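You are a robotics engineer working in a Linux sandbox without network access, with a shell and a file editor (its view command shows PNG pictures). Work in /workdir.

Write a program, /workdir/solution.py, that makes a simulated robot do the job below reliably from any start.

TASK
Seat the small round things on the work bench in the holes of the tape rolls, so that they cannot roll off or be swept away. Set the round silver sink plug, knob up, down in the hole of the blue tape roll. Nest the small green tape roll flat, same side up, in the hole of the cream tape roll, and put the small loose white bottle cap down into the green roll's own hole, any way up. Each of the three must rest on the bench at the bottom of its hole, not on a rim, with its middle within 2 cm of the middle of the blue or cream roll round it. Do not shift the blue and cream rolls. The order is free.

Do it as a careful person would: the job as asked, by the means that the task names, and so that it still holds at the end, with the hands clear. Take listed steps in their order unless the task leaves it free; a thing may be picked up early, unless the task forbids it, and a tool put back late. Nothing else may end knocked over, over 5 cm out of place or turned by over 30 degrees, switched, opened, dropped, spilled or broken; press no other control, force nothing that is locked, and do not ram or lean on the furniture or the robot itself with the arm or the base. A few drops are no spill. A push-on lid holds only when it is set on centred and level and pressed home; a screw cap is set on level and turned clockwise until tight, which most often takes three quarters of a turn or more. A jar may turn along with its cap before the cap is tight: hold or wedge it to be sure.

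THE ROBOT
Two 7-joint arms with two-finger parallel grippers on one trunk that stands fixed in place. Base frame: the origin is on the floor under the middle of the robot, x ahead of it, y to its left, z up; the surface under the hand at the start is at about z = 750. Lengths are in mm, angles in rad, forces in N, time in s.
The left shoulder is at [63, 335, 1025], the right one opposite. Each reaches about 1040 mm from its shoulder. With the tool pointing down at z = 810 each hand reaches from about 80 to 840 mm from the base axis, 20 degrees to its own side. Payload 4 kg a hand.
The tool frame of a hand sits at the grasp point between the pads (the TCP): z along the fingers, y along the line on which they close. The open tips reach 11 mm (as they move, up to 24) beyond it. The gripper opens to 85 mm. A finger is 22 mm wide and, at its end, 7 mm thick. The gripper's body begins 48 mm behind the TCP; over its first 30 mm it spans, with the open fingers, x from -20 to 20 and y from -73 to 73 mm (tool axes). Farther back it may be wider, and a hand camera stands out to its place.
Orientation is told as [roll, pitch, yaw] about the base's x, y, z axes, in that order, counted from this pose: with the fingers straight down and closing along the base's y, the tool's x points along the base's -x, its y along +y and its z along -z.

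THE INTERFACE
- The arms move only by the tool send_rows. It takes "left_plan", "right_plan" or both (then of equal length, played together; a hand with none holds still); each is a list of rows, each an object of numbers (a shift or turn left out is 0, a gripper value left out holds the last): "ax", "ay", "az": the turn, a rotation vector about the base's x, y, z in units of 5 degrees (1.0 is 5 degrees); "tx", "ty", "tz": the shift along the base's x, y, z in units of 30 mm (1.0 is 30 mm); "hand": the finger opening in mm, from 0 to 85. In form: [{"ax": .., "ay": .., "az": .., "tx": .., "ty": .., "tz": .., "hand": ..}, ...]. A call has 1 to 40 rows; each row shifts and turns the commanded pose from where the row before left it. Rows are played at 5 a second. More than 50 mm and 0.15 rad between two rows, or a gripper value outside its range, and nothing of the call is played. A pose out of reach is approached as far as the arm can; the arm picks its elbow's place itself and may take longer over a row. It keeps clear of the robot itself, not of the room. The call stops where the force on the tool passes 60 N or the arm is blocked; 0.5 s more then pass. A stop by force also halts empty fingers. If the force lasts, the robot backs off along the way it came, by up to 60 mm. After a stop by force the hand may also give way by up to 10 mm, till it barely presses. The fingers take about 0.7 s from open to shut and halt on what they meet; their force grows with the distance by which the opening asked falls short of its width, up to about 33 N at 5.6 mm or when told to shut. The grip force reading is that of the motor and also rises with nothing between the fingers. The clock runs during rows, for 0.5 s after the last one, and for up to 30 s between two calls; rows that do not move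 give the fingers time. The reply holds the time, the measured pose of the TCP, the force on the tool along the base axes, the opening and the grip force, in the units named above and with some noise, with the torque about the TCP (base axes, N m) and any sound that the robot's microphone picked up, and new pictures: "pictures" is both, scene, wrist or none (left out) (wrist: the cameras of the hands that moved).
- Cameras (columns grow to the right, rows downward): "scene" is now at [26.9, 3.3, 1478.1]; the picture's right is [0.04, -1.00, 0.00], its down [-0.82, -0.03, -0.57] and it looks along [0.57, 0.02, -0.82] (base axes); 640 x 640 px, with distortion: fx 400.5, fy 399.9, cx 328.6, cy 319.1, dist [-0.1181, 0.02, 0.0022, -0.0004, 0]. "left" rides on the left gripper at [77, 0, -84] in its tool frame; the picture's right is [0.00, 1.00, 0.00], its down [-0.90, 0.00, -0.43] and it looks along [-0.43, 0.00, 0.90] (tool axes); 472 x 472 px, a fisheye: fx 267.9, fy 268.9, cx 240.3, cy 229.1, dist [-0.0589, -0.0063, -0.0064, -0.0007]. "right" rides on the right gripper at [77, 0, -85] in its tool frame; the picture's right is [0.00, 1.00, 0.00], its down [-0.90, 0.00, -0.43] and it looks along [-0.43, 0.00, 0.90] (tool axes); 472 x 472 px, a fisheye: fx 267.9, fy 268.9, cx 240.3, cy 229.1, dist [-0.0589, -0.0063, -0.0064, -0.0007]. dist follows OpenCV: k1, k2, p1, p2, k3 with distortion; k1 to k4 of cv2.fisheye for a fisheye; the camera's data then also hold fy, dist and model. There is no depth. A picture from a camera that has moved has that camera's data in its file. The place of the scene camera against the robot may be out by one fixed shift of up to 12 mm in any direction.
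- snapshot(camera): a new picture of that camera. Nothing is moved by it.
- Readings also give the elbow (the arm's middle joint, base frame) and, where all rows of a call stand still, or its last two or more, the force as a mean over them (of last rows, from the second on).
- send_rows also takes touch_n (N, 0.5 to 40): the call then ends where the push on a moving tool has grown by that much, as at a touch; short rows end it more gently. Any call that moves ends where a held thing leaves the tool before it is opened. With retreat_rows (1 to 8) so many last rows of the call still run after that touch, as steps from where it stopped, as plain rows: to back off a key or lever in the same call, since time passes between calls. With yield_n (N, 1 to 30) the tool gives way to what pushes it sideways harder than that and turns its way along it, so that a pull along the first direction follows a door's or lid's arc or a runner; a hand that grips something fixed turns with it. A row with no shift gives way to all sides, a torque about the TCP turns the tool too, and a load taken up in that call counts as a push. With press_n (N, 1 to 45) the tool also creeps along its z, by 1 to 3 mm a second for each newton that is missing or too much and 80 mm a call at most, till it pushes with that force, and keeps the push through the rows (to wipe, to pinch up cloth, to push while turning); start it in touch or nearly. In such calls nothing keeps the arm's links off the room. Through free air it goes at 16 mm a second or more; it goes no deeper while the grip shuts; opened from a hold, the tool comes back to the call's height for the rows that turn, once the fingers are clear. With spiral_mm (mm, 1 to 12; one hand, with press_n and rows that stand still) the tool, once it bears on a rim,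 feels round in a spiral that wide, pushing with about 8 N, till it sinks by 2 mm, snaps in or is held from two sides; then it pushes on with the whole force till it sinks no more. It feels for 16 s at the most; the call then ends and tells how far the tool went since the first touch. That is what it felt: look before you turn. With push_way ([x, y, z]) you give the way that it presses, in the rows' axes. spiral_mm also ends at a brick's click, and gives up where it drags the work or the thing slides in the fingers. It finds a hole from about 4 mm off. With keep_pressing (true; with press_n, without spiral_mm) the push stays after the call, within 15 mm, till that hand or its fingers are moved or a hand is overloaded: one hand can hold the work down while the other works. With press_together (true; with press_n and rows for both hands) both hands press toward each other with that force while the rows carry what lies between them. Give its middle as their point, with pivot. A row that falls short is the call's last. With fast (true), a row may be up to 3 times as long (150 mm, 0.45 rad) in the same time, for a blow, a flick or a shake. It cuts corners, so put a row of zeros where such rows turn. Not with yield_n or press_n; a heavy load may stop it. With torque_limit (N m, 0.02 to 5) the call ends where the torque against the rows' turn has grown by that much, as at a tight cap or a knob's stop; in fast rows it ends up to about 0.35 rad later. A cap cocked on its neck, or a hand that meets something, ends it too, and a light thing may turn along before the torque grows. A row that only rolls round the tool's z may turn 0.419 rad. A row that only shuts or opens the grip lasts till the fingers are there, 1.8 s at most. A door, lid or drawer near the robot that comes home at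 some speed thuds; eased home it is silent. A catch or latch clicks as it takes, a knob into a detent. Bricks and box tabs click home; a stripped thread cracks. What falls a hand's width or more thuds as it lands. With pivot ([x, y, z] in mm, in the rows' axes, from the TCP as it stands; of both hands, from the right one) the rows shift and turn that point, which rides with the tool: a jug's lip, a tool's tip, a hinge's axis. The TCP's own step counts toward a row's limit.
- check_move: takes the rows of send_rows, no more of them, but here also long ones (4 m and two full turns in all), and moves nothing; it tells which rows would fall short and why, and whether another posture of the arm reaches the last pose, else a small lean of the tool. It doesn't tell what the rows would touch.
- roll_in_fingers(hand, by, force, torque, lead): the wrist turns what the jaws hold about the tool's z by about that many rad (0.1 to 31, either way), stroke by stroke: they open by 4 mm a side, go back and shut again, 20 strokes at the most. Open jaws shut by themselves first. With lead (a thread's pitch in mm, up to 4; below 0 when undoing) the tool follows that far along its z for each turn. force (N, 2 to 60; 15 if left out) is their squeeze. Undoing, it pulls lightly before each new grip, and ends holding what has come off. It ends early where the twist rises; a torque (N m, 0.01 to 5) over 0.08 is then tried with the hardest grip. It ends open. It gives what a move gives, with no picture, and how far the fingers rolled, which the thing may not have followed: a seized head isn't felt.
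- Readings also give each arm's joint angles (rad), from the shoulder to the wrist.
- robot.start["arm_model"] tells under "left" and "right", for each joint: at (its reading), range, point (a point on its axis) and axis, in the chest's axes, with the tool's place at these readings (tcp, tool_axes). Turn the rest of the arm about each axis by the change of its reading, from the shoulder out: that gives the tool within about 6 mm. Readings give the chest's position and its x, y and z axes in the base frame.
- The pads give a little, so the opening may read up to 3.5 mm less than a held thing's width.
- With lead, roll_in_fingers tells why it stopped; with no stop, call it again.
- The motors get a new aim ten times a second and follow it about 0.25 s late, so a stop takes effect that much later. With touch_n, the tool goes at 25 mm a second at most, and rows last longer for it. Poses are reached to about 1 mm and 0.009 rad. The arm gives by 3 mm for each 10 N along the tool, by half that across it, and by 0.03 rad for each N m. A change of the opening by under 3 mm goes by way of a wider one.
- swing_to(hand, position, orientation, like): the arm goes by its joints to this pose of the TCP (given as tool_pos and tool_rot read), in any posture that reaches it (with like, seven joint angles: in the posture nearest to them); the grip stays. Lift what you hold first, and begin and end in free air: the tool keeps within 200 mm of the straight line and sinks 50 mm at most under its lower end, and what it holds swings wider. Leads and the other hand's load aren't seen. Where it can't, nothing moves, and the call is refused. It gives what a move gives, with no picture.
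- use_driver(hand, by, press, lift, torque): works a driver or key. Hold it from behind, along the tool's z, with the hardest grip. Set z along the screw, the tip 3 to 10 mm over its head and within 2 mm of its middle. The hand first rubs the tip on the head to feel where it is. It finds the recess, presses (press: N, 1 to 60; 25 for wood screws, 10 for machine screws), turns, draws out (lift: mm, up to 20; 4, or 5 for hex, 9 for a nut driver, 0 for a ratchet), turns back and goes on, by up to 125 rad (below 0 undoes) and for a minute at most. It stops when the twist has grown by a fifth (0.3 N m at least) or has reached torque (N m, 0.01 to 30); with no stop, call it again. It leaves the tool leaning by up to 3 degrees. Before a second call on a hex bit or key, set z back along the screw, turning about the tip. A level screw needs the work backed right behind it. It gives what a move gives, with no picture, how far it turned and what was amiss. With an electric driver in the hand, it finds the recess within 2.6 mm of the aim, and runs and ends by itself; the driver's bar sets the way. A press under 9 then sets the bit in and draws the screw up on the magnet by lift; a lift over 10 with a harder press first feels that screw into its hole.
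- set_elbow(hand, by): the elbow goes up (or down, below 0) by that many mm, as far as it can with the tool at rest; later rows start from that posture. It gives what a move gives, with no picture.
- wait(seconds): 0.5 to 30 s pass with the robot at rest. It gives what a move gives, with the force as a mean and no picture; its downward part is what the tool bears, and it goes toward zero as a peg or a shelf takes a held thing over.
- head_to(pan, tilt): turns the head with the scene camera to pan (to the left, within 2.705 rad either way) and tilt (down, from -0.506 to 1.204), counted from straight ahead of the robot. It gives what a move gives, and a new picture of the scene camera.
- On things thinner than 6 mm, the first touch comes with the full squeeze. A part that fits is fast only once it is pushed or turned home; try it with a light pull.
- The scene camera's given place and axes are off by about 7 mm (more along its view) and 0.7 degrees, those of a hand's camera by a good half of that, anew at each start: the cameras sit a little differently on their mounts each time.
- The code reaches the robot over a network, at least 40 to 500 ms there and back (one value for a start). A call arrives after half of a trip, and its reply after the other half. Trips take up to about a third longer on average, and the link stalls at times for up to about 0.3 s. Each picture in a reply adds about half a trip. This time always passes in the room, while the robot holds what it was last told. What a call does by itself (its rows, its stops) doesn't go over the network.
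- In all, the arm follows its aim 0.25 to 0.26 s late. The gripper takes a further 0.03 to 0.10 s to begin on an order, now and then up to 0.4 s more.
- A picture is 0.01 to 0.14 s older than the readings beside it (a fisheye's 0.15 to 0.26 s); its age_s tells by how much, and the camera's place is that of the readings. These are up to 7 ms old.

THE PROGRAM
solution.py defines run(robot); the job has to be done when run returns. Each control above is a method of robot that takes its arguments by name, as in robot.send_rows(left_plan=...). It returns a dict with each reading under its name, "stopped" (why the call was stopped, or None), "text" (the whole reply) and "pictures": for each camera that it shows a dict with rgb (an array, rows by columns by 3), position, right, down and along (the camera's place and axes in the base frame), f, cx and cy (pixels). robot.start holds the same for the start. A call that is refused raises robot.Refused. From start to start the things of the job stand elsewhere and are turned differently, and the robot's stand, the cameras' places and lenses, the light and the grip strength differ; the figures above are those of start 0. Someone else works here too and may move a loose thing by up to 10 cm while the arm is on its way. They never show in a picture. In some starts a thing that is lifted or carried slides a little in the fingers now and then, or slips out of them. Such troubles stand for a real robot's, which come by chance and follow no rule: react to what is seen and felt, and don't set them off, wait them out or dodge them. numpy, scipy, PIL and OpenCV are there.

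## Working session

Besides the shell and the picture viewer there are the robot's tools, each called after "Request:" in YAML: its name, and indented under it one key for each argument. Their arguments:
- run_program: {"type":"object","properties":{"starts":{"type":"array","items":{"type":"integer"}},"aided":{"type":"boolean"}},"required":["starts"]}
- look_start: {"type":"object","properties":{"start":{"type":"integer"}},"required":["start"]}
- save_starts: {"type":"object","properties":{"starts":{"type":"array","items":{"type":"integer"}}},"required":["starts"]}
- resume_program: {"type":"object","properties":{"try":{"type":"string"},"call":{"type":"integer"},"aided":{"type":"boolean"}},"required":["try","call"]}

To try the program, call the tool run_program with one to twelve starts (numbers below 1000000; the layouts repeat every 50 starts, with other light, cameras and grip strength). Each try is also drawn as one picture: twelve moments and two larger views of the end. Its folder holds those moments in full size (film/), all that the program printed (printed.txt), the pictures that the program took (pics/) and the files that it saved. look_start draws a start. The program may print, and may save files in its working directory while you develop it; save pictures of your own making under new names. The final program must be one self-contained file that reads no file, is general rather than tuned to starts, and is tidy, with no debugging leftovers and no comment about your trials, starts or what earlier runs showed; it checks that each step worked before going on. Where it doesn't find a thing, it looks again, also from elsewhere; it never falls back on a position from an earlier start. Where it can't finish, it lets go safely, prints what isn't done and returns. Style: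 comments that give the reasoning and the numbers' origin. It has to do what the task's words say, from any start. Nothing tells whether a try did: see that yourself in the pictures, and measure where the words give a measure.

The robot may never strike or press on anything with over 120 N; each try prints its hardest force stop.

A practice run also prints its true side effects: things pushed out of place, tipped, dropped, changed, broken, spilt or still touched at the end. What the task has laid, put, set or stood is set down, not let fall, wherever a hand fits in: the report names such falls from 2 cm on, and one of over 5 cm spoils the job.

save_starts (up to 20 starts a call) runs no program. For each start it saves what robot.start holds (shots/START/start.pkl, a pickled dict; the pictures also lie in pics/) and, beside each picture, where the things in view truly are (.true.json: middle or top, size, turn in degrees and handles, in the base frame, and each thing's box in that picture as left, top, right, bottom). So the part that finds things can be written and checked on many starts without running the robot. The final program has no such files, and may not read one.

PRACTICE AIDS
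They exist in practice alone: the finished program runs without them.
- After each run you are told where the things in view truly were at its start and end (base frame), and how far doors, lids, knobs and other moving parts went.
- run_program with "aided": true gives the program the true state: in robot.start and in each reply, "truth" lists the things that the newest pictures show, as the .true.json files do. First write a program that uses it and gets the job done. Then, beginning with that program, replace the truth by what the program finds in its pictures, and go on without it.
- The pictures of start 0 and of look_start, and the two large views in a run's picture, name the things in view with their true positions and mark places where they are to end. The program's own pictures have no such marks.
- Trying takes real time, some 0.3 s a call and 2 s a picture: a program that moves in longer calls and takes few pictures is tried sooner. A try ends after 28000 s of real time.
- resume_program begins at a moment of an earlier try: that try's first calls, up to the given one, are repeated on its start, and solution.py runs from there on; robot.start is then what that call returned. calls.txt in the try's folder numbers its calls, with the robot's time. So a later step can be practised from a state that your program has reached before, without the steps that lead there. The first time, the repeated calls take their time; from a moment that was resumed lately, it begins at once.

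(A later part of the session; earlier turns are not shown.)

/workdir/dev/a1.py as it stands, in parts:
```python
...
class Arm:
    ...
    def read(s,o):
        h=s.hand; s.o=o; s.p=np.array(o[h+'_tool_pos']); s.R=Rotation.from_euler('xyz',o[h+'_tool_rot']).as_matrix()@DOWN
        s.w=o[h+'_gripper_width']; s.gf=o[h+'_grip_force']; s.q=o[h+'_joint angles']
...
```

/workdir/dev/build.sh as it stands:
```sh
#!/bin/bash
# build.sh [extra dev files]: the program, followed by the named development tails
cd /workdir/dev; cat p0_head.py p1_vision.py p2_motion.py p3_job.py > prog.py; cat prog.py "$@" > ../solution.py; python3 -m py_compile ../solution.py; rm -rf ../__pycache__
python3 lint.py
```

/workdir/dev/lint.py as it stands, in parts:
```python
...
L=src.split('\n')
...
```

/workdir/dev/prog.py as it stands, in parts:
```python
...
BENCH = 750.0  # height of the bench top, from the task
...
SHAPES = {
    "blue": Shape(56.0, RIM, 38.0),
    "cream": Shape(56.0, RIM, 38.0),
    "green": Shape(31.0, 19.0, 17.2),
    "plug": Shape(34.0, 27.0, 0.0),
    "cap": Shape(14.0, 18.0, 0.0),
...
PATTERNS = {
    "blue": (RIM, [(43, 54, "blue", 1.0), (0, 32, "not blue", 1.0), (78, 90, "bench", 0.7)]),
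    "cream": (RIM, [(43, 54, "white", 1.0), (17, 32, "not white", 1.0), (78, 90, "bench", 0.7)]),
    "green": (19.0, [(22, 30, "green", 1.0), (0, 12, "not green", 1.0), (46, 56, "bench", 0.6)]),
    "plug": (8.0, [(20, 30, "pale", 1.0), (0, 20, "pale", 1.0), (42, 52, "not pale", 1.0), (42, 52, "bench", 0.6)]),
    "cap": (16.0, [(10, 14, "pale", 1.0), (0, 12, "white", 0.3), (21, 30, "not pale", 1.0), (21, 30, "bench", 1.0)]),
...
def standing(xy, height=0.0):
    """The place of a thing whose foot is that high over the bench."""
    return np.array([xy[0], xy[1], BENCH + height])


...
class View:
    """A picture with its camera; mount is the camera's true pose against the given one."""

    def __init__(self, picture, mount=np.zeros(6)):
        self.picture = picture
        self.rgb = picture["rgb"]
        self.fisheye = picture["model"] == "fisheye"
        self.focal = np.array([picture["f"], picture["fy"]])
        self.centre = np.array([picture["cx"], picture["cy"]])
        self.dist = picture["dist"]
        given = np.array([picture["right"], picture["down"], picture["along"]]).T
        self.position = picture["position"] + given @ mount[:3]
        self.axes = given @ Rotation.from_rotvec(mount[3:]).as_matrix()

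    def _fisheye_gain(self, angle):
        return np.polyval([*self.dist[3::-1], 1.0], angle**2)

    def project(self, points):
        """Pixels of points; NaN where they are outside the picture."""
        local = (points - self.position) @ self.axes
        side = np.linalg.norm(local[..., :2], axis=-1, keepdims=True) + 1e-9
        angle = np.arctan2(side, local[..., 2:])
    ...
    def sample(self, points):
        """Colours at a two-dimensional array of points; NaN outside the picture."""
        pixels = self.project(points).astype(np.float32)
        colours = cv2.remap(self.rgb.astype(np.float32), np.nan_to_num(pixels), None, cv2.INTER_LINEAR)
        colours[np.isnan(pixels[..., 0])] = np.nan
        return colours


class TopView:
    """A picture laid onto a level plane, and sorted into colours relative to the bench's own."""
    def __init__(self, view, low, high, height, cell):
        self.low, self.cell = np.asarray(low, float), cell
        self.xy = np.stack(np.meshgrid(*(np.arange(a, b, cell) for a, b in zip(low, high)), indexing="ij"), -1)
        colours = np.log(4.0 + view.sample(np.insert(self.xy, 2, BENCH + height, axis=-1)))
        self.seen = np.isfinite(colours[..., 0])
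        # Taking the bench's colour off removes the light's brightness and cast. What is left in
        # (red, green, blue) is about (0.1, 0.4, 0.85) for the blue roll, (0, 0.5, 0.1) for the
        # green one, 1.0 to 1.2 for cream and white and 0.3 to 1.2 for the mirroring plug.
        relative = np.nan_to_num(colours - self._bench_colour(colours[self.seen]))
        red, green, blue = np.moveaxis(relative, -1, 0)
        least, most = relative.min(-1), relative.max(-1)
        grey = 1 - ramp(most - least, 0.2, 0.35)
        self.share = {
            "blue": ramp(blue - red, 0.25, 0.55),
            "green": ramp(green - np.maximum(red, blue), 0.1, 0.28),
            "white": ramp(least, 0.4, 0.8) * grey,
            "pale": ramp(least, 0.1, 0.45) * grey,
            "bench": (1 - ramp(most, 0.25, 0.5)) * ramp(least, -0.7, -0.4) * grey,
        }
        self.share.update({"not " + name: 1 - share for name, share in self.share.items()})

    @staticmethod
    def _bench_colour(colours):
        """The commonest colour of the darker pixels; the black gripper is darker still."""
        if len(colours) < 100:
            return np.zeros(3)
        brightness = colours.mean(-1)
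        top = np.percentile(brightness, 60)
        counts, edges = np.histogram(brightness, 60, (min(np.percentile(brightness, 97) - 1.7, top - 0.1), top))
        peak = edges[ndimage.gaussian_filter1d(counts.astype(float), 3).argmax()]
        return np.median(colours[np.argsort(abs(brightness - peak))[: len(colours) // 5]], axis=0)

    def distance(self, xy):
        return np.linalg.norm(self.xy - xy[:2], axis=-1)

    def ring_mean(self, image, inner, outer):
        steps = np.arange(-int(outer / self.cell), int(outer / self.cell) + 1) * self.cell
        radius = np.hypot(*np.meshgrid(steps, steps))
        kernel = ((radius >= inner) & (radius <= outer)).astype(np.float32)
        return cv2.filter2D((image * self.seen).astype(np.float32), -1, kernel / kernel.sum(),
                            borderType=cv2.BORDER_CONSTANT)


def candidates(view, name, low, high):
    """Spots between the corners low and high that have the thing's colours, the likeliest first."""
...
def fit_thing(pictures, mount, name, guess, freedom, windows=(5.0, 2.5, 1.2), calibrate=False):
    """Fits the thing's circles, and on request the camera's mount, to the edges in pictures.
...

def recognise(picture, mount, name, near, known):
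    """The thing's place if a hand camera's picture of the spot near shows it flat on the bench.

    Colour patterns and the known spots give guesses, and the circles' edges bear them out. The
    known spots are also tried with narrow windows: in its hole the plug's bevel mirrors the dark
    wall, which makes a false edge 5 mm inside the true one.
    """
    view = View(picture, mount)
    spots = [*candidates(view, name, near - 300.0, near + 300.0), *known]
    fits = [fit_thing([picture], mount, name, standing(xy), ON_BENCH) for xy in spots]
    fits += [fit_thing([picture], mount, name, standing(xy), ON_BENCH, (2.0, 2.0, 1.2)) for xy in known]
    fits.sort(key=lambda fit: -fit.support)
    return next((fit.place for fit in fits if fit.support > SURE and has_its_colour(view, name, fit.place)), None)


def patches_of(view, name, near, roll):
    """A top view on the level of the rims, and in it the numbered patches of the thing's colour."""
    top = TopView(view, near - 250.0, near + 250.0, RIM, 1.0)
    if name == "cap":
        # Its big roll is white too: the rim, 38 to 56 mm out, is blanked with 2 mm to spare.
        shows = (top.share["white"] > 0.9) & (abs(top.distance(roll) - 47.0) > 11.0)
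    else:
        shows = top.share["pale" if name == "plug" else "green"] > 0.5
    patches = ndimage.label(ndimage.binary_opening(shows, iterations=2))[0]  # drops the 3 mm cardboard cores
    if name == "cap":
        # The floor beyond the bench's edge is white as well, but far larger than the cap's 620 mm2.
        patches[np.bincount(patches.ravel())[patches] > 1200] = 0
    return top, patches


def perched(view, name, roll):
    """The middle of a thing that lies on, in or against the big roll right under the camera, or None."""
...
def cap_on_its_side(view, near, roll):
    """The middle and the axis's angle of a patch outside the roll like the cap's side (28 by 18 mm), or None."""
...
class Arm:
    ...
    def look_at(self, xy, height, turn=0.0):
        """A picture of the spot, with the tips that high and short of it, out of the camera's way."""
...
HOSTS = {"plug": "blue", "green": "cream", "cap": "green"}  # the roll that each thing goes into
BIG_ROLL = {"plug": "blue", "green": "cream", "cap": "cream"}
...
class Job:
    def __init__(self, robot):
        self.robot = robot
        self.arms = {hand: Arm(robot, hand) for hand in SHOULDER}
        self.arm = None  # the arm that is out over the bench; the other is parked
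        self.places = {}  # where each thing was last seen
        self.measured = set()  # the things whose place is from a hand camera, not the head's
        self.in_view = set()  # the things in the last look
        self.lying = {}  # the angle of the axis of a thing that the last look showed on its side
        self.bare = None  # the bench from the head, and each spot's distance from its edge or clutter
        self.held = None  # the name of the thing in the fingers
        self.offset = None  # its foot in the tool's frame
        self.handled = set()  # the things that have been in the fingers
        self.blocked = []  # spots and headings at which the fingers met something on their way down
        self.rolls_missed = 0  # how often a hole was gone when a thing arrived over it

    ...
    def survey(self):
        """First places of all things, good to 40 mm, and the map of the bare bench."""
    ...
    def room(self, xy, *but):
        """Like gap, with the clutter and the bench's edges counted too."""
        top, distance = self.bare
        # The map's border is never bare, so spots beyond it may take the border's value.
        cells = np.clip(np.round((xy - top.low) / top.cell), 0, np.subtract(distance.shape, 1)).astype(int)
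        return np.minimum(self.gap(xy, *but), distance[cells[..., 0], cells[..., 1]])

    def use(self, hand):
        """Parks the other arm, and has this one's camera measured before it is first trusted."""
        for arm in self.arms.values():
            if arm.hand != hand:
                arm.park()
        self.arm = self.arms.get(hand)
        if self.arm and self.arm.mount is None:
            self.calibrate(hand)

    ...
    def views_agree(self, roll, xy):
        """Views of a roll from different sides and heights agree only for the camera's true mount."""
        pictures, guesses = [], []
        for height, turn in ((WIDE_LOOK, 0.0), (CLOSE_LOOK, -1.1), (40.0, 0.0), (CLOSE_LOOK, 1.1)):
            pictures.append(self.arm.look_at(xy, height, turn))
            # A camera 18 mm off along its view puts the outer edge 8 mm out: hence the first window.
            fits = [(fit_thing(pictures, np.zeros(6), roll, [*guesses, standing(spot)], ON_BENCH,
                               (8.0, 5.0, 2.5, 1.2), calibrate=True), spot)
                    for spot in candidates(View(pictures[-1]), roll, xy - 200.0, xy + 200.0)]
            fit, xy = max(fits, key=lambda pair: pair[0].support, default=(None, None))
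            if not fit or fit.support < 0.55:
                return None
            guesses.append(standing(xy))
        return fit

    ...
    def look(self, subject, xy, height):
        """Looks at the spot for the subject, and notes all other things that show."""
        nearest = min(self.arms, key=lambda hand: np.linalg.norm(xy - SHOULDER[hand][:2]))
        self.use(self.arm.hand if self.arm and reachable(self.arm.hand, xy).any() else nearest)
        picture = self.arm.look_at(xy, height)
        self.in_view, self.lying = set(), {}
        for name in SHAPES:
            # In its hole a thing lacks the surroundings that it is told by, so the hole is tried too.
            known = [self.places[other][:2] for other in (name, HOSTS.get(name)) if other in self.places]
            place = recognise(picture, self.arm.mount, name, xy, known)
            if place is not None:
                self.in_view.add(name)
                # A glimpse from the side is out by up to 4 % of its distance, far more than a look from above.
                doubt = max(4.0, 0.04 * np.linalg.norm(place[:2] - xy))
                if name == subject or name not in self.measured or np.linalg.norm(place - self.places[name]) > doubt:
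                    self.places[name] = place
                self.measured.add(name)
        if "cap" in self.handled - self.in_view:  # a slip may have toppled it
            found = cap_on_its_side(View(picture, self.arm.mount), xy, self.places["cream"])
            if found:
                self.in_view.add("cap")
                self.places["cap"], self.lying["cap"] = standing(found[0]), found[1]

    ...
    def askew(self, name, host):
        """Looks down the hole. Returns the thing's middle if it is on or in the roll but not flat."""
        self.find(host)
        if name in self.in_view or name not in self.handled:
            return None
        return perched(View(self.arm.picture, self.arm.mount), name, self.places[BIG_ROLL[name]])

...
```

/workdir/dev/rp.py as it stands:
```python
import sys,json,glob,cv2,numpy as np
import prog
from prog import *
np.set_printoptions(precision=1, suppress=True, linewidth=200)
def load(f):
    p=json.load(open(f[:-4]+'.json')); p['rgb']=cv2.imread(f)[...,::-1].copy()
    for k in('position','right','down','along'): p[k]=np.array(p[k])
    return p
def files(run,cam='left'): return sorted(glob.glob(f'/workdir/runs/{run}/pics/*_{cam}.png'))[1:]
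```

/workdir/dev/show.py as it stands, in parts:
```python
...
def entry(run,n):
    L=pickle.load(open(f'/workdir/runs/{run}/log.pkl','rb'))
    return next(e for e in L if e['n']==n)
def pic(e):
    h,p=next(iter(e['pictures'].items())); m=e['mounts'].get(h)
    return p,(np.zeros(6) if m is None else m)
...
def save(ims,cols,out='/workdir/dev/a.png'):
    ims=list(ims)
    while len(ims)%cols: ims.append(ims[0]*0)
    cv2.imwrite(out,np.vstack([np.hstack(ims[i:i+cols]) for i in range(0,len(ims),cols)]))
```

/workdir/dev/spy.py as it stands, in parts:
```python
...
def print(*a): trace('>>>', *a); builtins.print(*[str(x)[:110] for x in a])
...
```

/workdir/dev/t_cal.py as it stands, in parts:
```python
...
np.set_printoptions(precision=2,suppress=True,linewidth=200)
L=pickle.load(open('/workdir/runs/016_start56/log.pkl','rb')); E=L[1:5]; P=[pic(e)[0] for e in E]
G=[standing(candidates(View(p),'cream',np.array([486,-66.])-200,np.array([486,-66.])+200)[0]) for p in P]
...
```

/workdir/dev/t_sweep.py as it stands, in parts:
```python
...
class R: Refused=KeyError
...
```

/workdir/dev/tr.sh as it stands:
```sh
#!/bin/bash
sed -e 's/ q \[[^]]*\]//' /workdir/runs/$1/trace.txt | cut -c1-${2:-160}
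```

```bash
cd /workdir/dev; ./tr.sh 029_start82 150 | grep -v "fit cream sup 0.[01]" | awk '/route/{on=1} on' | head -50; ./tr.sh 029_start82 150 | grep -B3 "sup 0.36"
```

```text
    route [766.1  61. ] [ 570. -160.] [ 600.  -359.9]
 16   49.7 r carry      n20 [ 577.  -248.2  802.5] w 12.1 0.0 stopped in row 19 (right hand): the held thing left the tool; the commanded 
          truth plug ((572.0, -163.0, 763.0), 0)
>>> plug: stopped in row 19 (right hand): the held thing left the tool; the commanded pose is now the measured one; looking again
 17   51.1 r clear_hand n1  [ 577.  -248.   802.4] w 32.1 0.0  
 18   52.4 r clear_hand n3  [ 575.  -247.7  835.5] w 32.1 0.1  
 19   54.4 r look       n6  [ 555.2 -358.8  822.8] w 85.5 0.1  
    look blue 60.0 blue [-0.1  0.2]
    NOT FLAT plug [-24.4 -65.8] [   3.5 -262.6    0.5]
 20   56.8 r look       n4  [ 555.3 -358.7  822.9] w 85.5 0.0  
    look blue 60.0 blue [-0.   0.3]
    NOT FLAT plug [-18.6 -67.4] [   9.4 -264.1    0.5]
>>> plug: it is not at rest; looking again
 21   59.3 r look       n4  [ 555.3 -358.7  822.9] w 85.5 0.1  
    look blue 60.0 blue [-0.   0.3]
    NOT FLAT plug [-20.4 -70.7] [   7.6 -267.4    0.5]
 22   62.1 r look       n4  [ 555.3 -358.7  822.9] w 85.5 0.0  
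    look blue 60.0 blue [-0.   0.3]
    NOT FLAT plug [-20.5 -67.3] [   7.5 -264.     0.5]
 23   64.9 r nudge      n3  [ 593.9 -375.9  835.1] w 0.1 25.9  
 24   67.2 r nudge      n8  [ 595.  -377.5  800.9] w 0.1 25.8  
 25   68.2 r nudge      n1  [ 594.7 -376.4  800.8] w 0.1 26.1  
 26   72.9 r nudge      n20 [ 574.  -449.9  800.4] w 0.1 25.8  
 27   74.2 r clear_hand n3  [ 573.4 -450.3  835.2] w 0.1 25.9  
 28   76.2 r look       n6  [ 557.5 -357.6  825.2] w 85.3 0.1  
    look blue 60.0 blue [-0.2  0.2]
    NOT FLAT plug [-29.2 -56.2] [  -1.5 -253.1    0.5]
 29   78.5 r look       n4  [ 556.5 -357.6  825.2] w 85.3 0.1  
    look blue 60.0 blue [0.1 0.3]
    NOT FLAT plug [-34.8 -53.1] [  -6.7 -249.8    0.5]
>>> plug: it is not at rest; looking again
 30   81.5 r look       n4  [ 556.5 -357.6  825.1] w 85.3 0.0  
    look blue 60.0 blue [-0.   0.3]
    NOT FLAT plug [-25.2 -58.7] [   2.7 -255.4    0.5]
 31   83.9 r look       n4  [ 557.8 -358.4  824. ] w 85.3 0.1  
    look blue 60.0 blue [-0.   0.1]
    NOT FLAT plug [-28.7 -55.4] [  -0.8 -252.3    0.5]
 32   86.4 r nudge      n4  [ 596.4 -369.   836.7] w 0.0 24.7  
 33   88.7 r nudge      n8  [ 594.9 -369.   800. ] w 0.0 23.9  
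 34   89.7 r nudge      n1  [ 596.1 -368.1  801.8] w 0.0 24.6  
 35   90.6 r nudge      n1  [ 595.2 -368.   800.5] w 0.0 24.2  
 36   95.8 r nudge      n22 [ 555.9 -441.8  801.2] w 0.0 24.6  
 37   97.1 r clear_hand n3  [ 555.6 -443.1  834.5] w 0.0 24.4  
 38   99.2 r look       n7  [ 553.1 -357.6  822. ] w 85.2 0.0  
    look blue 60.0 blue [-0.1  0. ]
 39  102.1 r look       n6  [ 537.9 -257.1  822.7] w 85.2 0.0  
    look plug 60.0 blue [-0.1  0. ]
 40  105.1 r look       n6  [ 537.9 -256.2  921.7] w 85.2 0.1  
    look plug 160.0 cream [-1.2 -0.4] cap [-0.8 -0.3  0. ] blue [-0.1  0. ] plug [-1.1 -0.9  0.5]
 41  108.1 r look       n6  [ 530.1 -178.   823.5] w 85.2 0.0  
      fit cap sup 0.85 moved [0.  0.1 0. ] err [-0.1 -0.2  0. ] 0
 94  228.6 l carry      n10 [ 711.2 -228.9  825.2] w 27.1 31.0  
          truth cap ((717.0, -234.0, 800.0), 0)
      fit green sup 0.36 moved [0.4 0.2 0. ] err [0.1 0.7 0.5] 0
```

```bash
cd /workdir/dev; cat t_askew.py; python3 - <<'E'
from show import *
ims=[]
for n in (19,30):
    e=entry('029_start82',n); p,m=pic(e); roll=standing([600,-360]); v=View(p,m)
    top,patches=patches_of(v,'plug',roll[:2],roll)
    col=np.nan_to_num(v.sample(np.insert(top.xy,2,775,axis=-1))).astype(np.uint8)[...,::-1].copy()
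    ov=col.copy(); ov[patches>0]=(0,0,255); cv2.circle(ov,(250,250),54,(0,255,255),1)
    ims+=[p['rgb'][...,::-1],cv2.resize(ov[130:370,130:370],(472,472))]
save(ims,4)
E
```

```text
from show import *
import glob,collections
for d in sorted(sum((glob.glob('/workdir/runs/'+g) for g in sys.argv[1:]),[])):
    L=pickle.load(open(d+'/log.pkl','rb')); out=collections.defaultdict(list); R={}
    for e in L:
        if e['tag'] not in('look','askew'): continue
        p,m=pic(e); v=View(p,m); near=p['position'][:2]
        for r in e['rolls']:
            if np.linalg.norm(r-near)<40:
                c=np.nanmedian(v.sample(np.array([[[*(r+47*unit(a)),775] for a in np.arange(12)*.52]]))[0],0); k='blue' if c[2]>1.25*c[0] else 'cream'
                R[k]=standing(r)
                for name,(c,t) in e['true'].items():
                    if BIG_ROLL[name]!=k or p['position'][2]>980: continue
                    dd=np.linalg.norm(r-c[:2]); a=perched(v,name,standing(r))
                    if dd>100:
                        if a is not None: out[name,'FALSE'].append(e['n'])
                    elif t>2 or c[2]>(763 if name=='plug' else 759): out[name,c[2],t,round(dd)].append('-' if a is None else f"{np.linalg.norm(a-c[:2]):.0f}/{np.linalg.norm(a-r):.0f}")
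        if 'cap' in e['true'] and 'cream' in R:
            c,t=e['true']['cap']; l=cap_on_its_side(v,near,R['cream']); dd=np.linalg.norm(near-c[:2])
            if t==90 and dd<90: out['lying'].append(f"{dd:.0f}:"+('-' if l is None else f"{np.linalg.norm(l[0]-c[:2]):.1f}@{np.degrees(l[1]):.0f}"))
            elif l is not None: out['false lying'].append((e['n'],round(np.linalg.norm(l[0]-c[:2]))))
    print(d[-11:],' | '.join(f"{k} {' '.join(map(str,v[:5]))}" for k,v in out.items()))
```

View /workdir/dev/a.png

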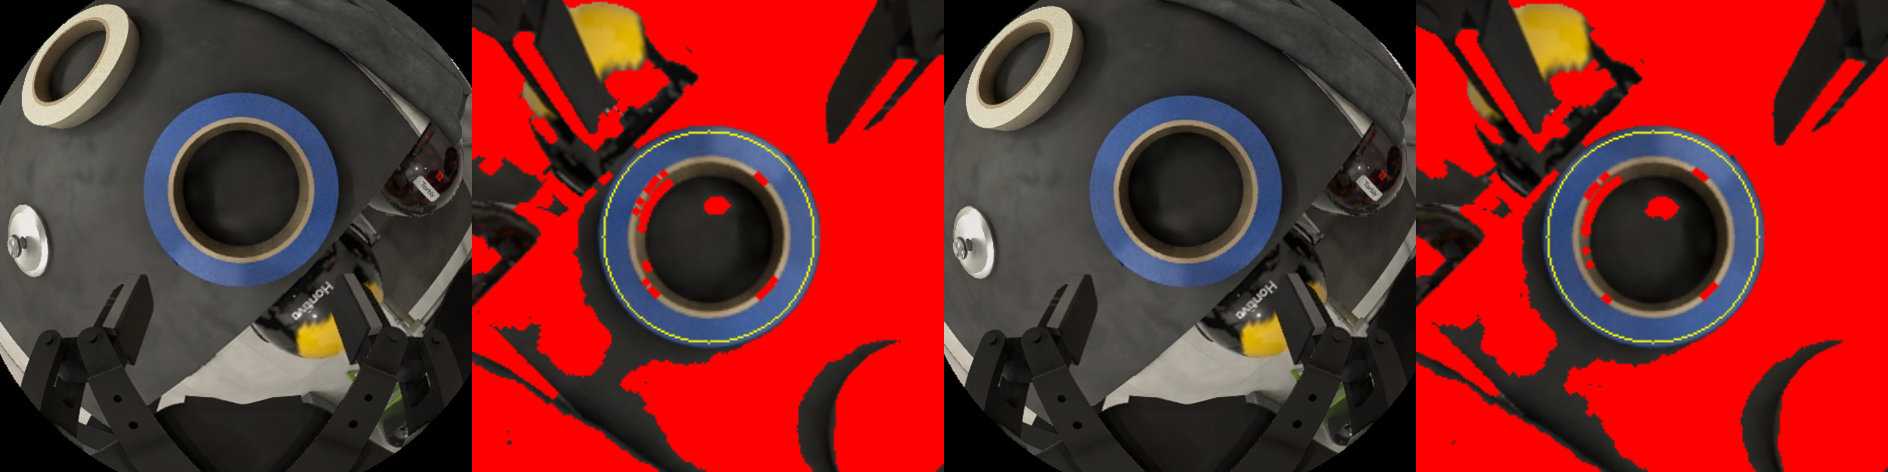

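```bash
cd /workdir/dev; cat > t_bench.py <<'E'
"""Collects, for wrist pictures, top-view samples with their pixels and the bench's colour by the head's map."""
from rp import *
from t_sweep import R
import pickle,os,multiprocessing as mp
def one(d):
    s=int(d.split('start')[1])%50; r=R(); r.start=pickle.load(open(f'/workdir/shots/{s}/start.pkl','rb'))
    j=Job(r); j.head_view=lambda aside=0: View(load(sorted(glob.glob(d+'/pics/*_scene.png'))[1])); j.survey()
    out=[]
    for cam in('left','right'):
        for f in files(os.path.basename(d),cam):
            p=load(f); v=View(p); c=p['position'][:2]
            xy=np.stack(np.meshgrid(np.arange(-300,300,6.),np.arange(-300,300,6.),indexing='ij'),-1)+c
            pts=np.insert(xy,2,765,axis=-1); col=np.log(4+v.sample(pts)); px=v.project(pts); seen=np.isfinite(col[...,0])
            bare=seen&(j.room(xy)>25)&(px[...,1]<270)
            if bare.sum()>60: out.append((f,np.median(col[bare],0),col[seen].astype(np.float16),px[seen].astype(np.float16),(xy-c)[seen].astype(np.float16),p['position'][2]))
    return out
if __name__=='__main__':
    D=sorted(sum((glob.glob('/workdir/runs/'+g) for g in sys.argv[1:]),[]))
    with mp.Pool() as P: O=sum(P.map(one,D,1),[])
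    pickle.dump(O,open('bench.pkl','wb')); print(len(O))
E
OMP_NUM_THREADS=1 python3 t_bench.py '016_*' '019_*' '02*'; python3 - <<'E'
from rp import *
import pickle
O=pickle.load(open('bench.pkl','rb'))
for half in(300,250,200):
    E=np.array([(TopView._bench_colour(c[abs(xy).max(1)<half].astype(float))-t).mean() for f,t,c,px,xy,z in O])
    print(half,np.histogram(E,[-3,-.5,-.3,-.2,-.1,.1,.2,.3,.5,3])[0],[(O[i][0][14:].replace('/pics/',' ')[:-4],round(E[i],2)) for i in np.argsort(-abs(E))[:8]])
E
```

```text
2701
300 [ 140  206  100  221 1992   32    6    4    0] [('024_start36 016_left', np.float64(-0.92)), ('016_start67 015_left', np.float64(-0.9)), ('024_start36 014_left', np.float64(-0.9)), ('016_start67 017_left', np.float64(-0.87)), ('023_start32 009_right', np.float64(-0.87)), ('023_start32 012_right', np.float64(-0.86)), ('024_start38 014_left', np.float64(-0.85)), ('028_start38 014_left', np.float64(-0.85))]
250 [ 103   48  151  244 2098   45    9    3    0] [('024_start36 016_left', np.float64(-0.93)), ('016_start67 015_left', np.float64(-0.91)), ('024_start36 014_left', np.float64(-0.89)), ('023_start32 009_right', np.float64(-0.87)), ('016_start67 017_left', np.float64(-0.87)), ('023_start32 012_right', np.float64(-0.86)), ('028_start38 014_left', np.float64(-0.85)), ('024_start38 014_left', np.float64(-0.85))]
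200 [  13   39  226  278 2077   55   13    0    0] [('016_start67 017_left', np.float64(-0.89)), ('016_start67 015_left', np.float64(-0.88)), ('024_start36 016_left', np.float64(-0.88)), ('024_start36 014_left', np.float64(-0.83)), ('023_start32 009_right', np.float64(-0.77)), ('016_start103 014_left', np.float64(-0.74)), ('024_start38 015_left', np.float64(-0.68)), ('016_start103 016_left', np.float64(-0.65))]
```

```bash
cd /workdir/dev; cat > t_bench2.py <<'E'
from rp import *
import pickle
O=pickle.load(open('bench.pkl','rb')); B=TopView._bench_colour
def rep(name,fn):
    E=np.array([(fn(c.astype(float),px.astype(float),xy.astype(float))-t).mean() for f,t,c,px,xy,z in O])
    print(name,np.histogram(E,[-3,-.5,-.3,-.2,-.1,.1,.2,.3,.5,3])[0],[(O[i][0][14:].replace('/pics/',' ').replace('start','')[:-4],float(round(E[i],2))) for i in np.argsort(-abs(E))[:5]])
n=lambda xy:np.linalg.norm(xy,axis=1)
rep('rows',lambda c,px,xy:B(c[px[:,1]<270]))
rep('rows 200',lambda c,px,xy:B(c[(px[:,1]<270)&(n(xy)<200)]))
rep('rows 150',lambda c,px,xy:B(c[(px[:,1]<270)&(n(xy)<150)]))
rep('rows median',lambda c,px,xy:np.median(c[px[:,1]<270],0))
rep('rows 150 median',lambda c,px,xy:np.median(c[(px[:,1]<270)&(n(xy)<150)],0))
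def whole(f,top,step=4):
    rgb=cv2.imread(f)[:top:step,::step,::-1].astype(float); r,c=np.mgrid[:top:step,:472:step]
    return np.log(4+rgb[np.hypot(r-229,c-240)<235])
for name,fn in(('pixels',B),('pixels median',lambda c:np.median(c,0))):
    E=np.array([(fn(whole(o[0],270))-o[1]).mean() for o in O])
    print(name,np.histogram(E,[-3,-.5,-.3,-.2,-.1,.1,.2,.3,.5,3])[0],[(O[i][0][14:].replace('/pics/',' ').replace('start','')[:-4],float(round(E[i],2))) for i in np.argsort(-abs(E))[:5]])
E
python3 t_bench2.py
```

```text
rows [   5   20   24  306 2186   87   20   11   42] [('016_56 408_right', 0.95), ('016_56 960_right', 0.95), ('016_56 871_right', 0.94), ('016_56 1049_right', 0.94), ('016_56 461_right', 0.94)]
rows 200 [   3   35  108  335 2109   26   13    5   48] [('016_56 967_right', -4.24), ('016_56 472_right', -4.23), ('016_56 561_right', -4.23), ('016_56 887_right', -4.22), ('016_56 576_right', -4.22)]
rows 150 [  21   82  152  347 1967   23   11    1   41] [('016_56 677_right', -4.25), ('016_56 1148_right', -4.25), ('016_56 061_right', -4.25), ('016_56 186_right', -4.25), ('016_56 325_right', -4.24)]
rows median [   0    0   14   81 2132  245  118   66   45] [('016_56 408_right', 0.95), ('016_56 960_right', 0.95), ('016_56 461_right', 0.94), ('016_56 871_right', 0.94), ('016_56 1049_right', 0.94)]
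rows 150 median [   0   11   81  189 1920  360   35    3   46] [('016_56 408_right', 0.96), ('016_56 461_right', 0.96), ('025_45 015_left', 0.96), ('016_56 608_right', 0.96), ('016_56 1049_right', 0.96)]
pixels [  45   50   84  269 2131   32   11    3   76] [('016_56 408_right', 0.96), ('016_56 461_right', 0.96), ('016_56 871_right', 0.96), ('016_56 960_right', 0.95), ('016_56 1049_right', 0.95)]
pixels median [   0   11   77   57 2146  272   28   10  100] [('016_56 408_right', 0.96), ('016_56 960_right', 0.96), ('016_56 461_right', 0.96), ('016_56 871_right', 0.96), ('016_56 1049_right', 0.96)]
numpy/_core/fromnumeric.py:3860: RuntimeWarning: Mean of empty slice.
  return _methods._mean(a, axis=axis, dtype=dtype,
numpy/_core/_methods.py:136: RuntimeWarning: invalid value encountered in divide
  ret = um.true_divide(
```

```bash
cd /workdir/dev; python3 - <<'E'
from rp import *
import pickle
O=[o for o in pickle.load(open('bench.pkl','rb')) if '016_start56' not in o[0]]; pickle.dump(O,open('bench.pkl','wb')); B=TopView._bench_colour
def B2(c,q=60,span=1.7,sig=3):
    b=c.mean(-1); top=np.percentile(b,q)
    counts,edges=np.histogram(b,60,(min(np.percentile(b,97)-span,top-0.1),top))
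    peak=edges[ndimage.gaussian_filter1d(counts.astype(float),sig).argmax()]
    return np.median(c[np.argsort(abs(b-peak))[:len(c)//5]],axis=0)
def rep(name,fn):
    E=np.array([(fn(c.astype(float),px.astype(float),xy.astype(float))-t).mean() for f,t,c,px,xy,z in O])
    print(name,np.histogram(E,[-3,-.5,-.3,-.2,-.1,.1,.2,.3,.5,3])[0],[(O[i][0][14:].replace('/pics/',' ').replace('start','')[:-4],float(round(E[i],2))) for i in np.argsort(-abs(E))[:5]]); return E
rep('old',lambda c,px,xy:B(c))
E=rep('rows',lambda c,px,xy:B(c[px[:,1]<270]))
rep('rows300',lambda c,px,xy:B(c[px[:,1]<300]))
rep('rows230',lambda c,px,xy:B(c[px[:,1]<230]))
rep('rows sig6',lambda c,px,xy:B2(c[px[:,1]<270],sig=6))
rep('rows q70',lambda c,px,xy:B2(c[px[:,1]<270],q=70))
rep('rows q70 sig5',lambda c,px,xy:B2(c[px[:,1]<270],q=70,sig=5))
idx=[*np.argsort(E)[[0,2,5,12]],*np.argsort(-E)[[0,2,4,8]]]; ims=[]
for i in idx:
    im=cv2.resize(cv2.imread(O[i][0]),(400,400)); cv2.putText(im,f'{E[i]:.2f} {O[i][0][14:].replace("/pics/"," ")[:-4]}',(4,390),0,0.55,(0,255,255),1); ims.append(im)
cv2.imwrite('a.png',np.vstack([np.hstack(ims[:4]),np.hstack(ims[4:])]))
E
```

```text
old [  81   40   19  143 1411   30    6    4    0] [('024_36 016_left', -0.92), ('016_67 015_left', -0.9), ('024_36 014_left', -0.9), ('016_67 017_left', -0.87), ('023_32 009_right', -0.86)]
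rows [   5   20   16  171 1448   40   20   11    3] [('016_67 017_left', -0.84), ('025_45 018_left', -0.78), ('016_103 016_left', -0.62), ('019_62 023_left', -0.57), ('029_48 021_left', -0.55)]
rows300 [   5   15   10  165 1451   47   27   11    3] [('016_67 017_left', -0.84), ('025_45 018_left', -0.78), ('016_103 016_left', -0.61), ('019_62 023_left', -0.56), ('029_48 021_left', -0.55)]
rows230 [  13   12   37  149 1444   49   16   11    3] [('019_61 016_right', -0.88), ('024_36 016_left', -0.88), ('016_67 017_left', -0.84), ('019_61 013_right', -0.84), ('025_45 018_left', -0.79)]
rows sig6 [   5   23    7   97 1508   58   20   13    3] [('016_67 017_left', -0.82), ('025_45 018_left', -0.78), ('016_103 016_left', -0.62), ('019_62 023_left', -0.57), ('029_48 021_left', -0.55)]
rows q70 [   3    3    5  134 1469   64   31   20    5] [('025_45 018_left', -0.78), ('029_48 014_left', 0.63), ('029_48 018_left', 0.62), ('025_48 014_left', 0.62), ('019_62 023_left', -0.57)]
rows q70 sig5 [   1    4    2   98 1492   71   40   21    5] [('029_48 014_left', 0.63), ('029_48 018_left', 0.62), ('025_48 014_left', 0.62), ('019_62 023_left', -0.57), ('019_62 030_left', 0.52)]
```

View /workdir/dev/a.png

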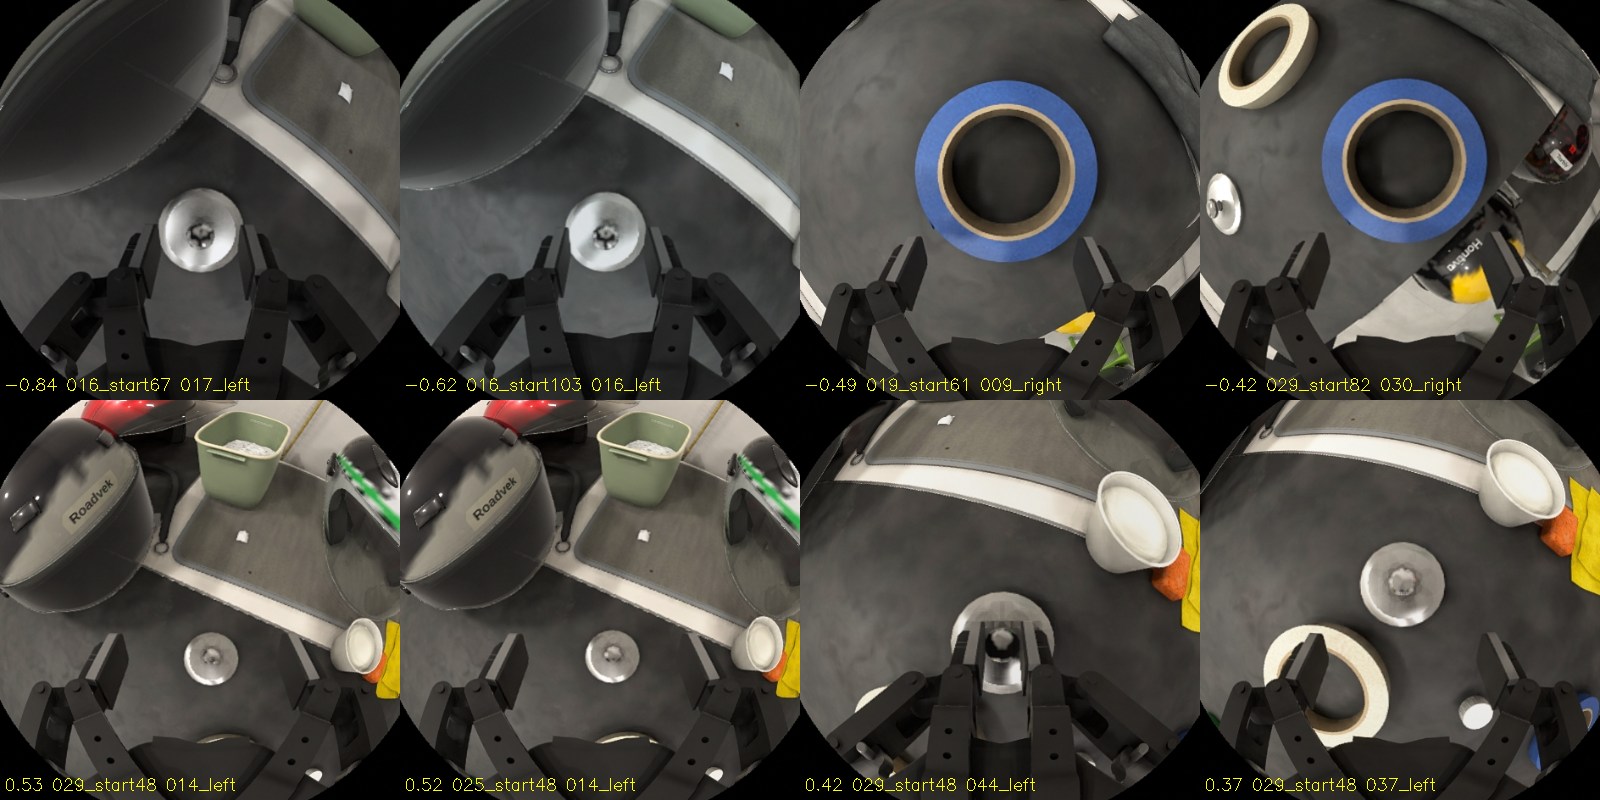

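```bash
cd /workdir/dev; cp prog.py prog_old.py; python3 - <<'E'
p=open('p1_vision.py').read()
p=p.replace('''    """A picture with its camera; mount is the camera's true pose against the given one."""

    def __init__(self, picture, mount=np.zeros(6)):
        self.picture = picture
''','''    """A picture with its camera; mount is the camera's true pose against the given one.

    Gripper and clutter fill too much of a hand camera's picture for it to tell the bench's colour
    by itself, so for sorting colours it is given spots of bare bench, the best first.
    """

    def __init__(self, picture, mount=np.zeros(6), bare=None):
        self.picture, self.mount = picture, mount
''')
p=p.replace('''        self.axes = given @ Rotation.from_rotvec(mount[3:]).as_matrix()
''','''        self.axes = given @ Rotation.from_rotvec(mount[3:]).as_matrix()
        self.bench_colour = None if bare is None else self._colour_at(bare)

    def _colour_at(self, spots):
        pixels = self.project(np.insert(spots, 2, BENCH, axis=-1))
        # The open fingers reach up to 58 % of the way down the picture.
        columns, rows = pixels[pixels[:, 1] < 0.58 * len(self.rgb)][:400].astype(int).T
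        return np.log(4.0 + np.median(self.rgb[rows, columns], axis=0)) if len(rows) else None
''')
p=p.replace('''        relative = np.nan_to_num(colours - self._bench_colour(colours[self.seen]))
''','''        bench = self._commonest_dark(colours[self.seen]) if view.bench_colour is None else view.bench_colour
        relative = np.nan_to_num(colours - bench)
''')
p=p.replace('''    def _bench_colour(colours):
        """The commonest colour of the darker pixels; the black gripper is darker still."""''','''    def _commonest_dark(colours):
        """The commonest colour of the darker pixels, short of the black ones, is the bench's."""''')
old=p[p.index('def recognise('):p.index('def patches_of(')]
new=old.replace('def recognise(picture, mount, name, near, known):','def recognise(view, name, near, known):').replace('    view = View(picture, mount)\n','').replace('fit_thing([picture], mount,','fit_thing([view.picture], view.mount,')
p=p.replace(old,new); open('p1_vision.py','w').write(p)
p=open('p3_job.py').read()
p=p.replace('''        self.in_view = set()  # the things in the last look
''','''        self.view = None  # the last look
        self.in_view = set()  # the things in it
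''')
p=p.replace('''    def use(self, hand):''','''    def bare_spots(self, xy):
        """Spots 8 mm apart: those with room round them first, and of these the nearest to xy."""
        spots = self.bare[0].xy[::2, ::2].reshape(-1, 2)
        return spots[np.lexsort((np.linalg.norm(spots - xy, axis=1), self.room(spots) < 25.0))]

    def use(self, hand):''')
p=p.replace('''            pictures.append(self.arm.look_at(xy, height, turn))
''','''            view = View(self.arm.look_at(xy, height, turn), bare=self.bare_spots(xy))
            pictures.append(view.picture)
''')
p=p.replace("candidates(View(pictures[-1]), roll,","candidates(view, roll,")
p=p.replace("        picture = self.arm.look_at(xy, height)\n","        self.view = View(self.arm.look_at(xy, height), self.arm.mount, self.bare_spots(xy))\n")
p=p.replace("recognise(picture, self.arm.mount, name, xy, known)","recognise(self.view, name, xy, known)")
p=p.replace("cap_on_its_side(View(picture, self.arm.mount), xy,","cap_on_its_side(self.view, xy,")
p=p.replace("perched(View(self.arm.picture, self.arm.mount), name,","perched(self.view, name,")
open('p3_job.py','w').write(p)
E
./build.sh spy.py
cat > t_cmp.py <<'E'
"""Old and new bench colour on logged looks: colour guesses, colour check, perched and lying detectors."""
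from show import *
from t_sweep import R
import glob,collections,multiprocessing as mp,warnings
def score_at(v,name,near,xy):
    h,rings=PATTERNS[name]; top=TopView(v,near-300,near+300,h,2.0)
    s=ndimage.gaussian_filter(np.prod([1-w+w*top.ring_mean(top.share[c],a,b) for a,b,c,w in rings],axis=0),1.0)
    pk=(s==ndimage.maximum_filter(s,15))&(s>0.12); c=top.xy[pk][np.argsort(-s[pk])][:4]
    d=top.distance(xy)
    return (float(s[d<6].max()) if (d<6).any() else 0.), bool(len(c) and np.linalg.norm(c-xy,axis=1).min()<8), top
def one(d):
    warnings.simplefilter('ignore'); out=[]
    try: L=pickle.load(open(d+'/log.pkl','rb'))
    except Exception: return out
    s=int(d.split('start')[1])%50; r=R(); r.start=pickle.load(open(f'/workdir/shots/{s}/start.pkl','rb'))
    j=Job(r); j.head_view=lambda aside=0: View(L[0]['pictures']['scene']); j.survey(); P0=dict(j.places)
    if 'blue' not in P0 or 'cream' not in P0: return out
    for e in L:
        if e['tag']!='look' or len(e['true'])<3: continue
        p,m=pic(e)
        if len(m)!=6: continue
        tag=d.split('/')[-1].replace('start','')+'#%d'%e['n']; near=p['position'][:2]
        T={k:np.array(c[:2]) for k,(c,t) in e['true'].items()}
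        for k in('blue','cream'): T[k]=min(e['rolls'],key=lambda x:np.linalg.norm(x-P0[k][:2]))
        j.places={k:standing(x) for k,x in T.items()}
        flat={k:(k in('blue','cream') or (e['true'][k][0][2]<=(763 if k=='plug' else 759) and not 1<e['true'][k][1]<179)) for k in T}
        for ver,v in(('old',View(p,m)),('new',View(p,m,j.bare_spots(near)))):
            for k,x in T.items():
                dist=np.linalg.norm(x-near); inside=k in BIG_ROLL and np.linalg.norm(x-T[BIG_ROLL[k]])<70
                if flat[k] and dist<(150 if p['position'][2]>980 else 60):
                    sc,hit,top=score_at(v,k,near,x)
                    if not inside: out.append((ver,'score',k,round(sc,2),tag)); out.append((ver,'hit',k,hit,tag))
                    _,rad,c,_=PATTERNS[k][1][0]; out.append((ver,'own',k,round(float(top.share[c][top.distance(x)<rad].mean()),2),tag))
                if k in BIG_ROLL and np.linalg.norm(T[HOSTS[k]]-near)<60 and p['position'][2]<980:
                    roll=standing(T[BIG_ROLL[k]]); a=perched(v,k,roll); dd=np.linalg.norm(x-roll[:2])
                    if dd>100 and np.linalg.norm(roll[:2]-near)<60:
                        top,pa=patches_of(v,k,roll[:2],roll)
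                        out.append((ver,'-cover',k,-round(float(top.ring_mean((pa>0)&(top.distance(roll)<(54 if k=='plug' else 66)),0,SHAPES[k].radius).max()),3),tag))
                        h,rings=PATTERNS[k]; top=TopView(v,near-300,near+300,h,2.0)
                        out.append((ver,'-empty',k,-round(float(top.share[rings[0][2]][top.distance(T[HOSTS[k]])<rings[0][1]].mean()),2),tag))
                    elif not flat[k] and np.linalg.norm(roll[:2]-near)<60: out.append((ver,'-perch err',k,-99. if a is None else -round(float(np.linalg.norm(a-x)),1),tag))
            l=cap_on_its_side(v,near,standing(T['cream']))
            if e['true']['cap'][1]==90 and np.linalg.norm(T['cap']-near)<60 and np.linalg.norm(T['cap']-T['cream'])>60: out.append((ver,'-lying err','cap',-99. if l is None else -round(float(np.linalg.norm(l[0]-T['cap'])),1),tag))
            elif l is not None and np.linalg.norm(l[0]-T['cap'])>15: out.append((ver,'false lying','cap',0,tag))
    return out
if __name__=='__main__':
    D=[d for d in sorted(sum((glob.glob('/workdir/runs/'+g) for g in sys.argv[1:]),[])) if '016_start56' not in d]
    with mp.Pool() as P: Rs=sum(P.map(one,D,1),[])
    S=collections.defaultdict(list)
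    for ver,what,k,val,tag in Rs: S[what,k,ver].append((val,tag))
    for key,v in sorted(S.items()):
        v.sort()
        if key[0]=='hit': print(key,len(v),'missed',[t for h,t in v if not h][:6],sum(not h for h,t in v))
        else: print(key,len(v),v[:4],'p10',v[len(v)//10][0],'med',v[len(v)//2][0])
E
time OMP_NUM_THREADS=1 python3 t_cmp.py '01[3-9]_*' '021_*' '028_*' '029_*' > cmp.txt 2>&1; cat cmp.txt
```

```text
unused [] undefined [] 988 lines; long []
('-cover', 'cap', 'new') 90 [(-0.0, '013_1#38'), (-0.0, '013_1#39'), (-0.0, '013_13#53'), (-0.0, '013_13#54')] p10 -0.0 med -0.0
('-cover', 'cap', 'old') 90 [(-0.0, '013_1#38'), (-0.0, '013_1#39'), (-0.0, '013_13#53'), (-0.0, '013_13#54')] p10 -0.0 med -0.0
('-cover', 'green', 'new') 51 [(-0.0, '013_1#22'), (-0.0, '013_13#40'), (-0.0, '013_14#25'), (-0.0, '013_18#40')] p10 -0.0 med -0.0
('-cover', 'green', 'old') 51 [(-0.0, '013_1#22'), (-0.0, '013_13#40'), (-0.0, '013_14#25'), (-0.0, '013_18#40')] p10 -0.0 med -0.0
('-cover', 'plug', 'new') 59 [(-0.022, '015_12#8'), (-0.021, '016_68#9'), (-0.019, '019_51#8'), (-0.016, '016_103#8')] p10 -0.012 med -0.0
('-cover', 'plug', 'old') 59 [(-0.356, '016_67#9'), (-0.114, '029_82#29'), (-0.113, '029_82#30'), (-0.108, '029_82#28')] p10 -0.103 med -0.004
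('-empty', 'cap', 'new') 90 [(-0.0, '013_1#38'), (-0.0, '013_1#39'), (-0.0, '013_13#53'), (-0.0, '013_13#54')] p10 -0.0 med -0.0
('-empty', 'cap', 'old') 90 [(-0.3, '016_103#48'), (-0.24, '016_103#49'), (-0.15, '014_15#54'), (-0.0, '013_1#38')] p10 -0.0 med -0.0
('-empty', 'green', 'new') 51 [(-0.0, '013_1#22'), (-0.0, '013_13#40'), (-0.0, '013_14#25'), (-0.0, '013_18#40')] p10 -0.0 med -0.0
('-empty', 'green', 'old') 51 [(-0.0, '013_1#22'), (-0.0, '013_13#40'), (-0.0, '013_14#25'), (-0.0, '013_18#40')] p10 -0.0 med -0.0
('-empty', 'plug', 'new') 59 [(-0.0, '013_1#8'), (-0.0, '013_13#19'), (-0.0, '013_13#8'), (-0.0, '013_14#9')] p10 -0.0 med -0.0
('-empty', 'plug', 'old') 59 [(-0.47, '016_67#9'), (-0.42, '014_17#9'), (-0.15, '029_82#28'), (-0.15, '029_82#29')] p10 -0.15 med -0.0
('-lying err', 'cap', 'new') 7 [(-2.5, '013_13#81'), (-2.5, '013_13#92'), (-1.9, '013_13#67'), (-1.5, '013_13#87')] p10 -2.5 med -1.5
('-lying err', 'cap', 'old') 7 [(-2.6, '013_13#81'), (-2.4, '013_13#92'), (-2.0, '013_13#67'), (-1.5, '013_13#87')] p10 -2.6 med -1.5
('-perch err', 'cap', 'new') 50 [(-99.0, '013_13#103'), (-99.0, '013_13#104'), (-99.0, '013_13#111'), (-99.0, '013_13#112')] p10 -99.0 med -6.4
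('-perch err', 'cap', 'old') 50 [(-99.0, '013_13#103'), (-99.0, '013_13#104'), (-99.0, '013_13#111'), (-99.0, '013_13#112')] p10 -99.0 med -5.6
('hit', 'blue', 'new') 167 missed [] 0
('hit', 'blue', 'old') 167 missed [] 0
('hit', 'cap', 'new') 75 missed ['016_68#8', '028_88#8'] 2
('hit', 'cap', 'old') 75 missed ['016_68#8', '028_88#8'] 2
('hit', 'cream', 'new') 283 missed ['029_48#12', '029_48#9'] 2
('hit', 'cream', 'old') 283 missed ['029_48#12', '029_48#9'] 2
('hit', 'green', 'new') 69 missed [] 0
('hit', 'green', 'old') 69 missed [] 0
('hit', 'plug', 'new') 90 missed ['014_17#15'] 1
('hit', 'plug', 'old') 90 missed ['013_18#14', '014_17#15', '014_17#19', '016_103#10', '016_67#11', '016_68#11'] 15
('own', 'blue', 'new') 167 [(0.39, '013_18#8'), (0.39, '013_4#8'), (0.39, '014_17#8'), (0.39, '014_2#8')] p10 0.4 med 0.41
('own', 'blue', 'old') 167 [(0.39, '013_4#8'), (0.39, '014_17#8'), (0.39, '014_7#8'), (0.39, '015_12#60')] p10 0.4 med 0.41
('own', 'cap', 'new') 149 [(0.38, '028_88#8'), (0.39, '014_2#82'), (0.39, '014_2#84'), (0.41, '014_17#58')] p10 0.71 med 0.99
('own', 'cap', 'old') 149 [(0.36, '028_88#8'), (0.42, '016_68#8'), (0.43, '014_17#58'), (0.57, '014_15#70')] p10 0.74 med 0.99
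('own', 'cream', 'new') 283 [(0.0, '029_48#12'), (0.0, '029_48#9'), (0.31, '019_60#10'), (0.37, '013_13#9')] p10 0.44 med 0.46
('own', 'cream', 'old') 283 [(0.0, '029_48#12'), (0.0, '029_48#9'), (0.31, '019_60#10'), (0.33, '013_13#9')] p10 0.45 med 0.47
('own', 'green', 'new') 291 [(0.21, '019_66#10'), (0.32, '019_58#10'), (0.42, '013_19#69'), (0.42, '013_19#70')] p10 0.51 med 0.52
('own', 'green', 'old') 291 [(0.21, '019_66#10'), (0.33, '019_58#10'), (0.42, '013_19#69'), (0.42, '013_19#70')] p10 0.51 med 0.52
('own', 'plug', 'new') 169 [(0.32, '014_17#15'), (0.46, '013_6#63'), (0.47, '018_56#22'), (0.47, '018_56#63')] p10 0.65 med 0.85
('own', 'plug', 'old') 169 [(0.46, '013_18#76'), (0.47, '013_18#39'), (0.48, '019_55#54'), (0.5, '016_68#28')] p10 0.61 med 0.91
('score', 'blue', 'new') 167 [(0.72, '015_12#60'), (0.75, '028_88#53'), (0.76, '028_88#23'), (0.76, '028_88#9')] p10 0.84 med 0.9
('score', 'blue', 'old') 167 [(0.32, '014_17#9'), (0.32, '016_67#55'), (0.32, '016_67#9'), (0.33, '016_67#25')] p10 0.46 med 0.89
('score', 'cap', 'new') 75 [(0.17, '028_88#8'), (0.22, '016_68#8'), (0.33, '028_38#8'), (0.37, '014_17#58')] p10 0.53 med 0.82
('score', 'cap', 'old') 75 [(0.2, '028_88#8'), (0.22, '016_68#8'), (0.38, '014_17#58'), (0.39, '028_38#8')] p10 0.54 med 0.82
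('score', 'cream', 'new') 283 [(0.0, '029_48#12'), (0.01, '029_48#9'), (0.53, '019_60#10'), (0.61, '013_6#55')] p10 0.7 med 0.84
('score', 'cream', 'old') 283 [(0.0, '029_48#12'), (0.0, '029_48#9'), (0.29, '014_15#54'), (0.29, '016_103#64')] p10 0.69 med 0.8
('score', 'green', 'new') 69 [(0.38, '019_66#10'), (0.53, '019_58#10'), (0.72, '019_60#25'), (0.72, '019_60#26')] p10 0.74 med 0.92
('score', 'green', 'old') 69 [(0.39, '019_66#10'), (0.45, '019_58#10'), (0.68, '013_9#10'), (0.7, '019_60#26')] p10 0.74 med 0.9
('score', 'plug', 'new') 90 [(0.1, '014_17#15'), (0.3, '014_17#19'), (0.47, '028_88#10'), (0.52, '016_67#11')] p10 0.74 med 0.88
('score', 'plug', 'old') 90 [(0.01, '016_68#11'), (0.04, '016_68#14'), (0.05, '016_103#10'), (0.05, '019_62#13')] p10 0.09 med 0.76
real	4m13.487s
user	7m42.994s
sys	0m32.046s
```

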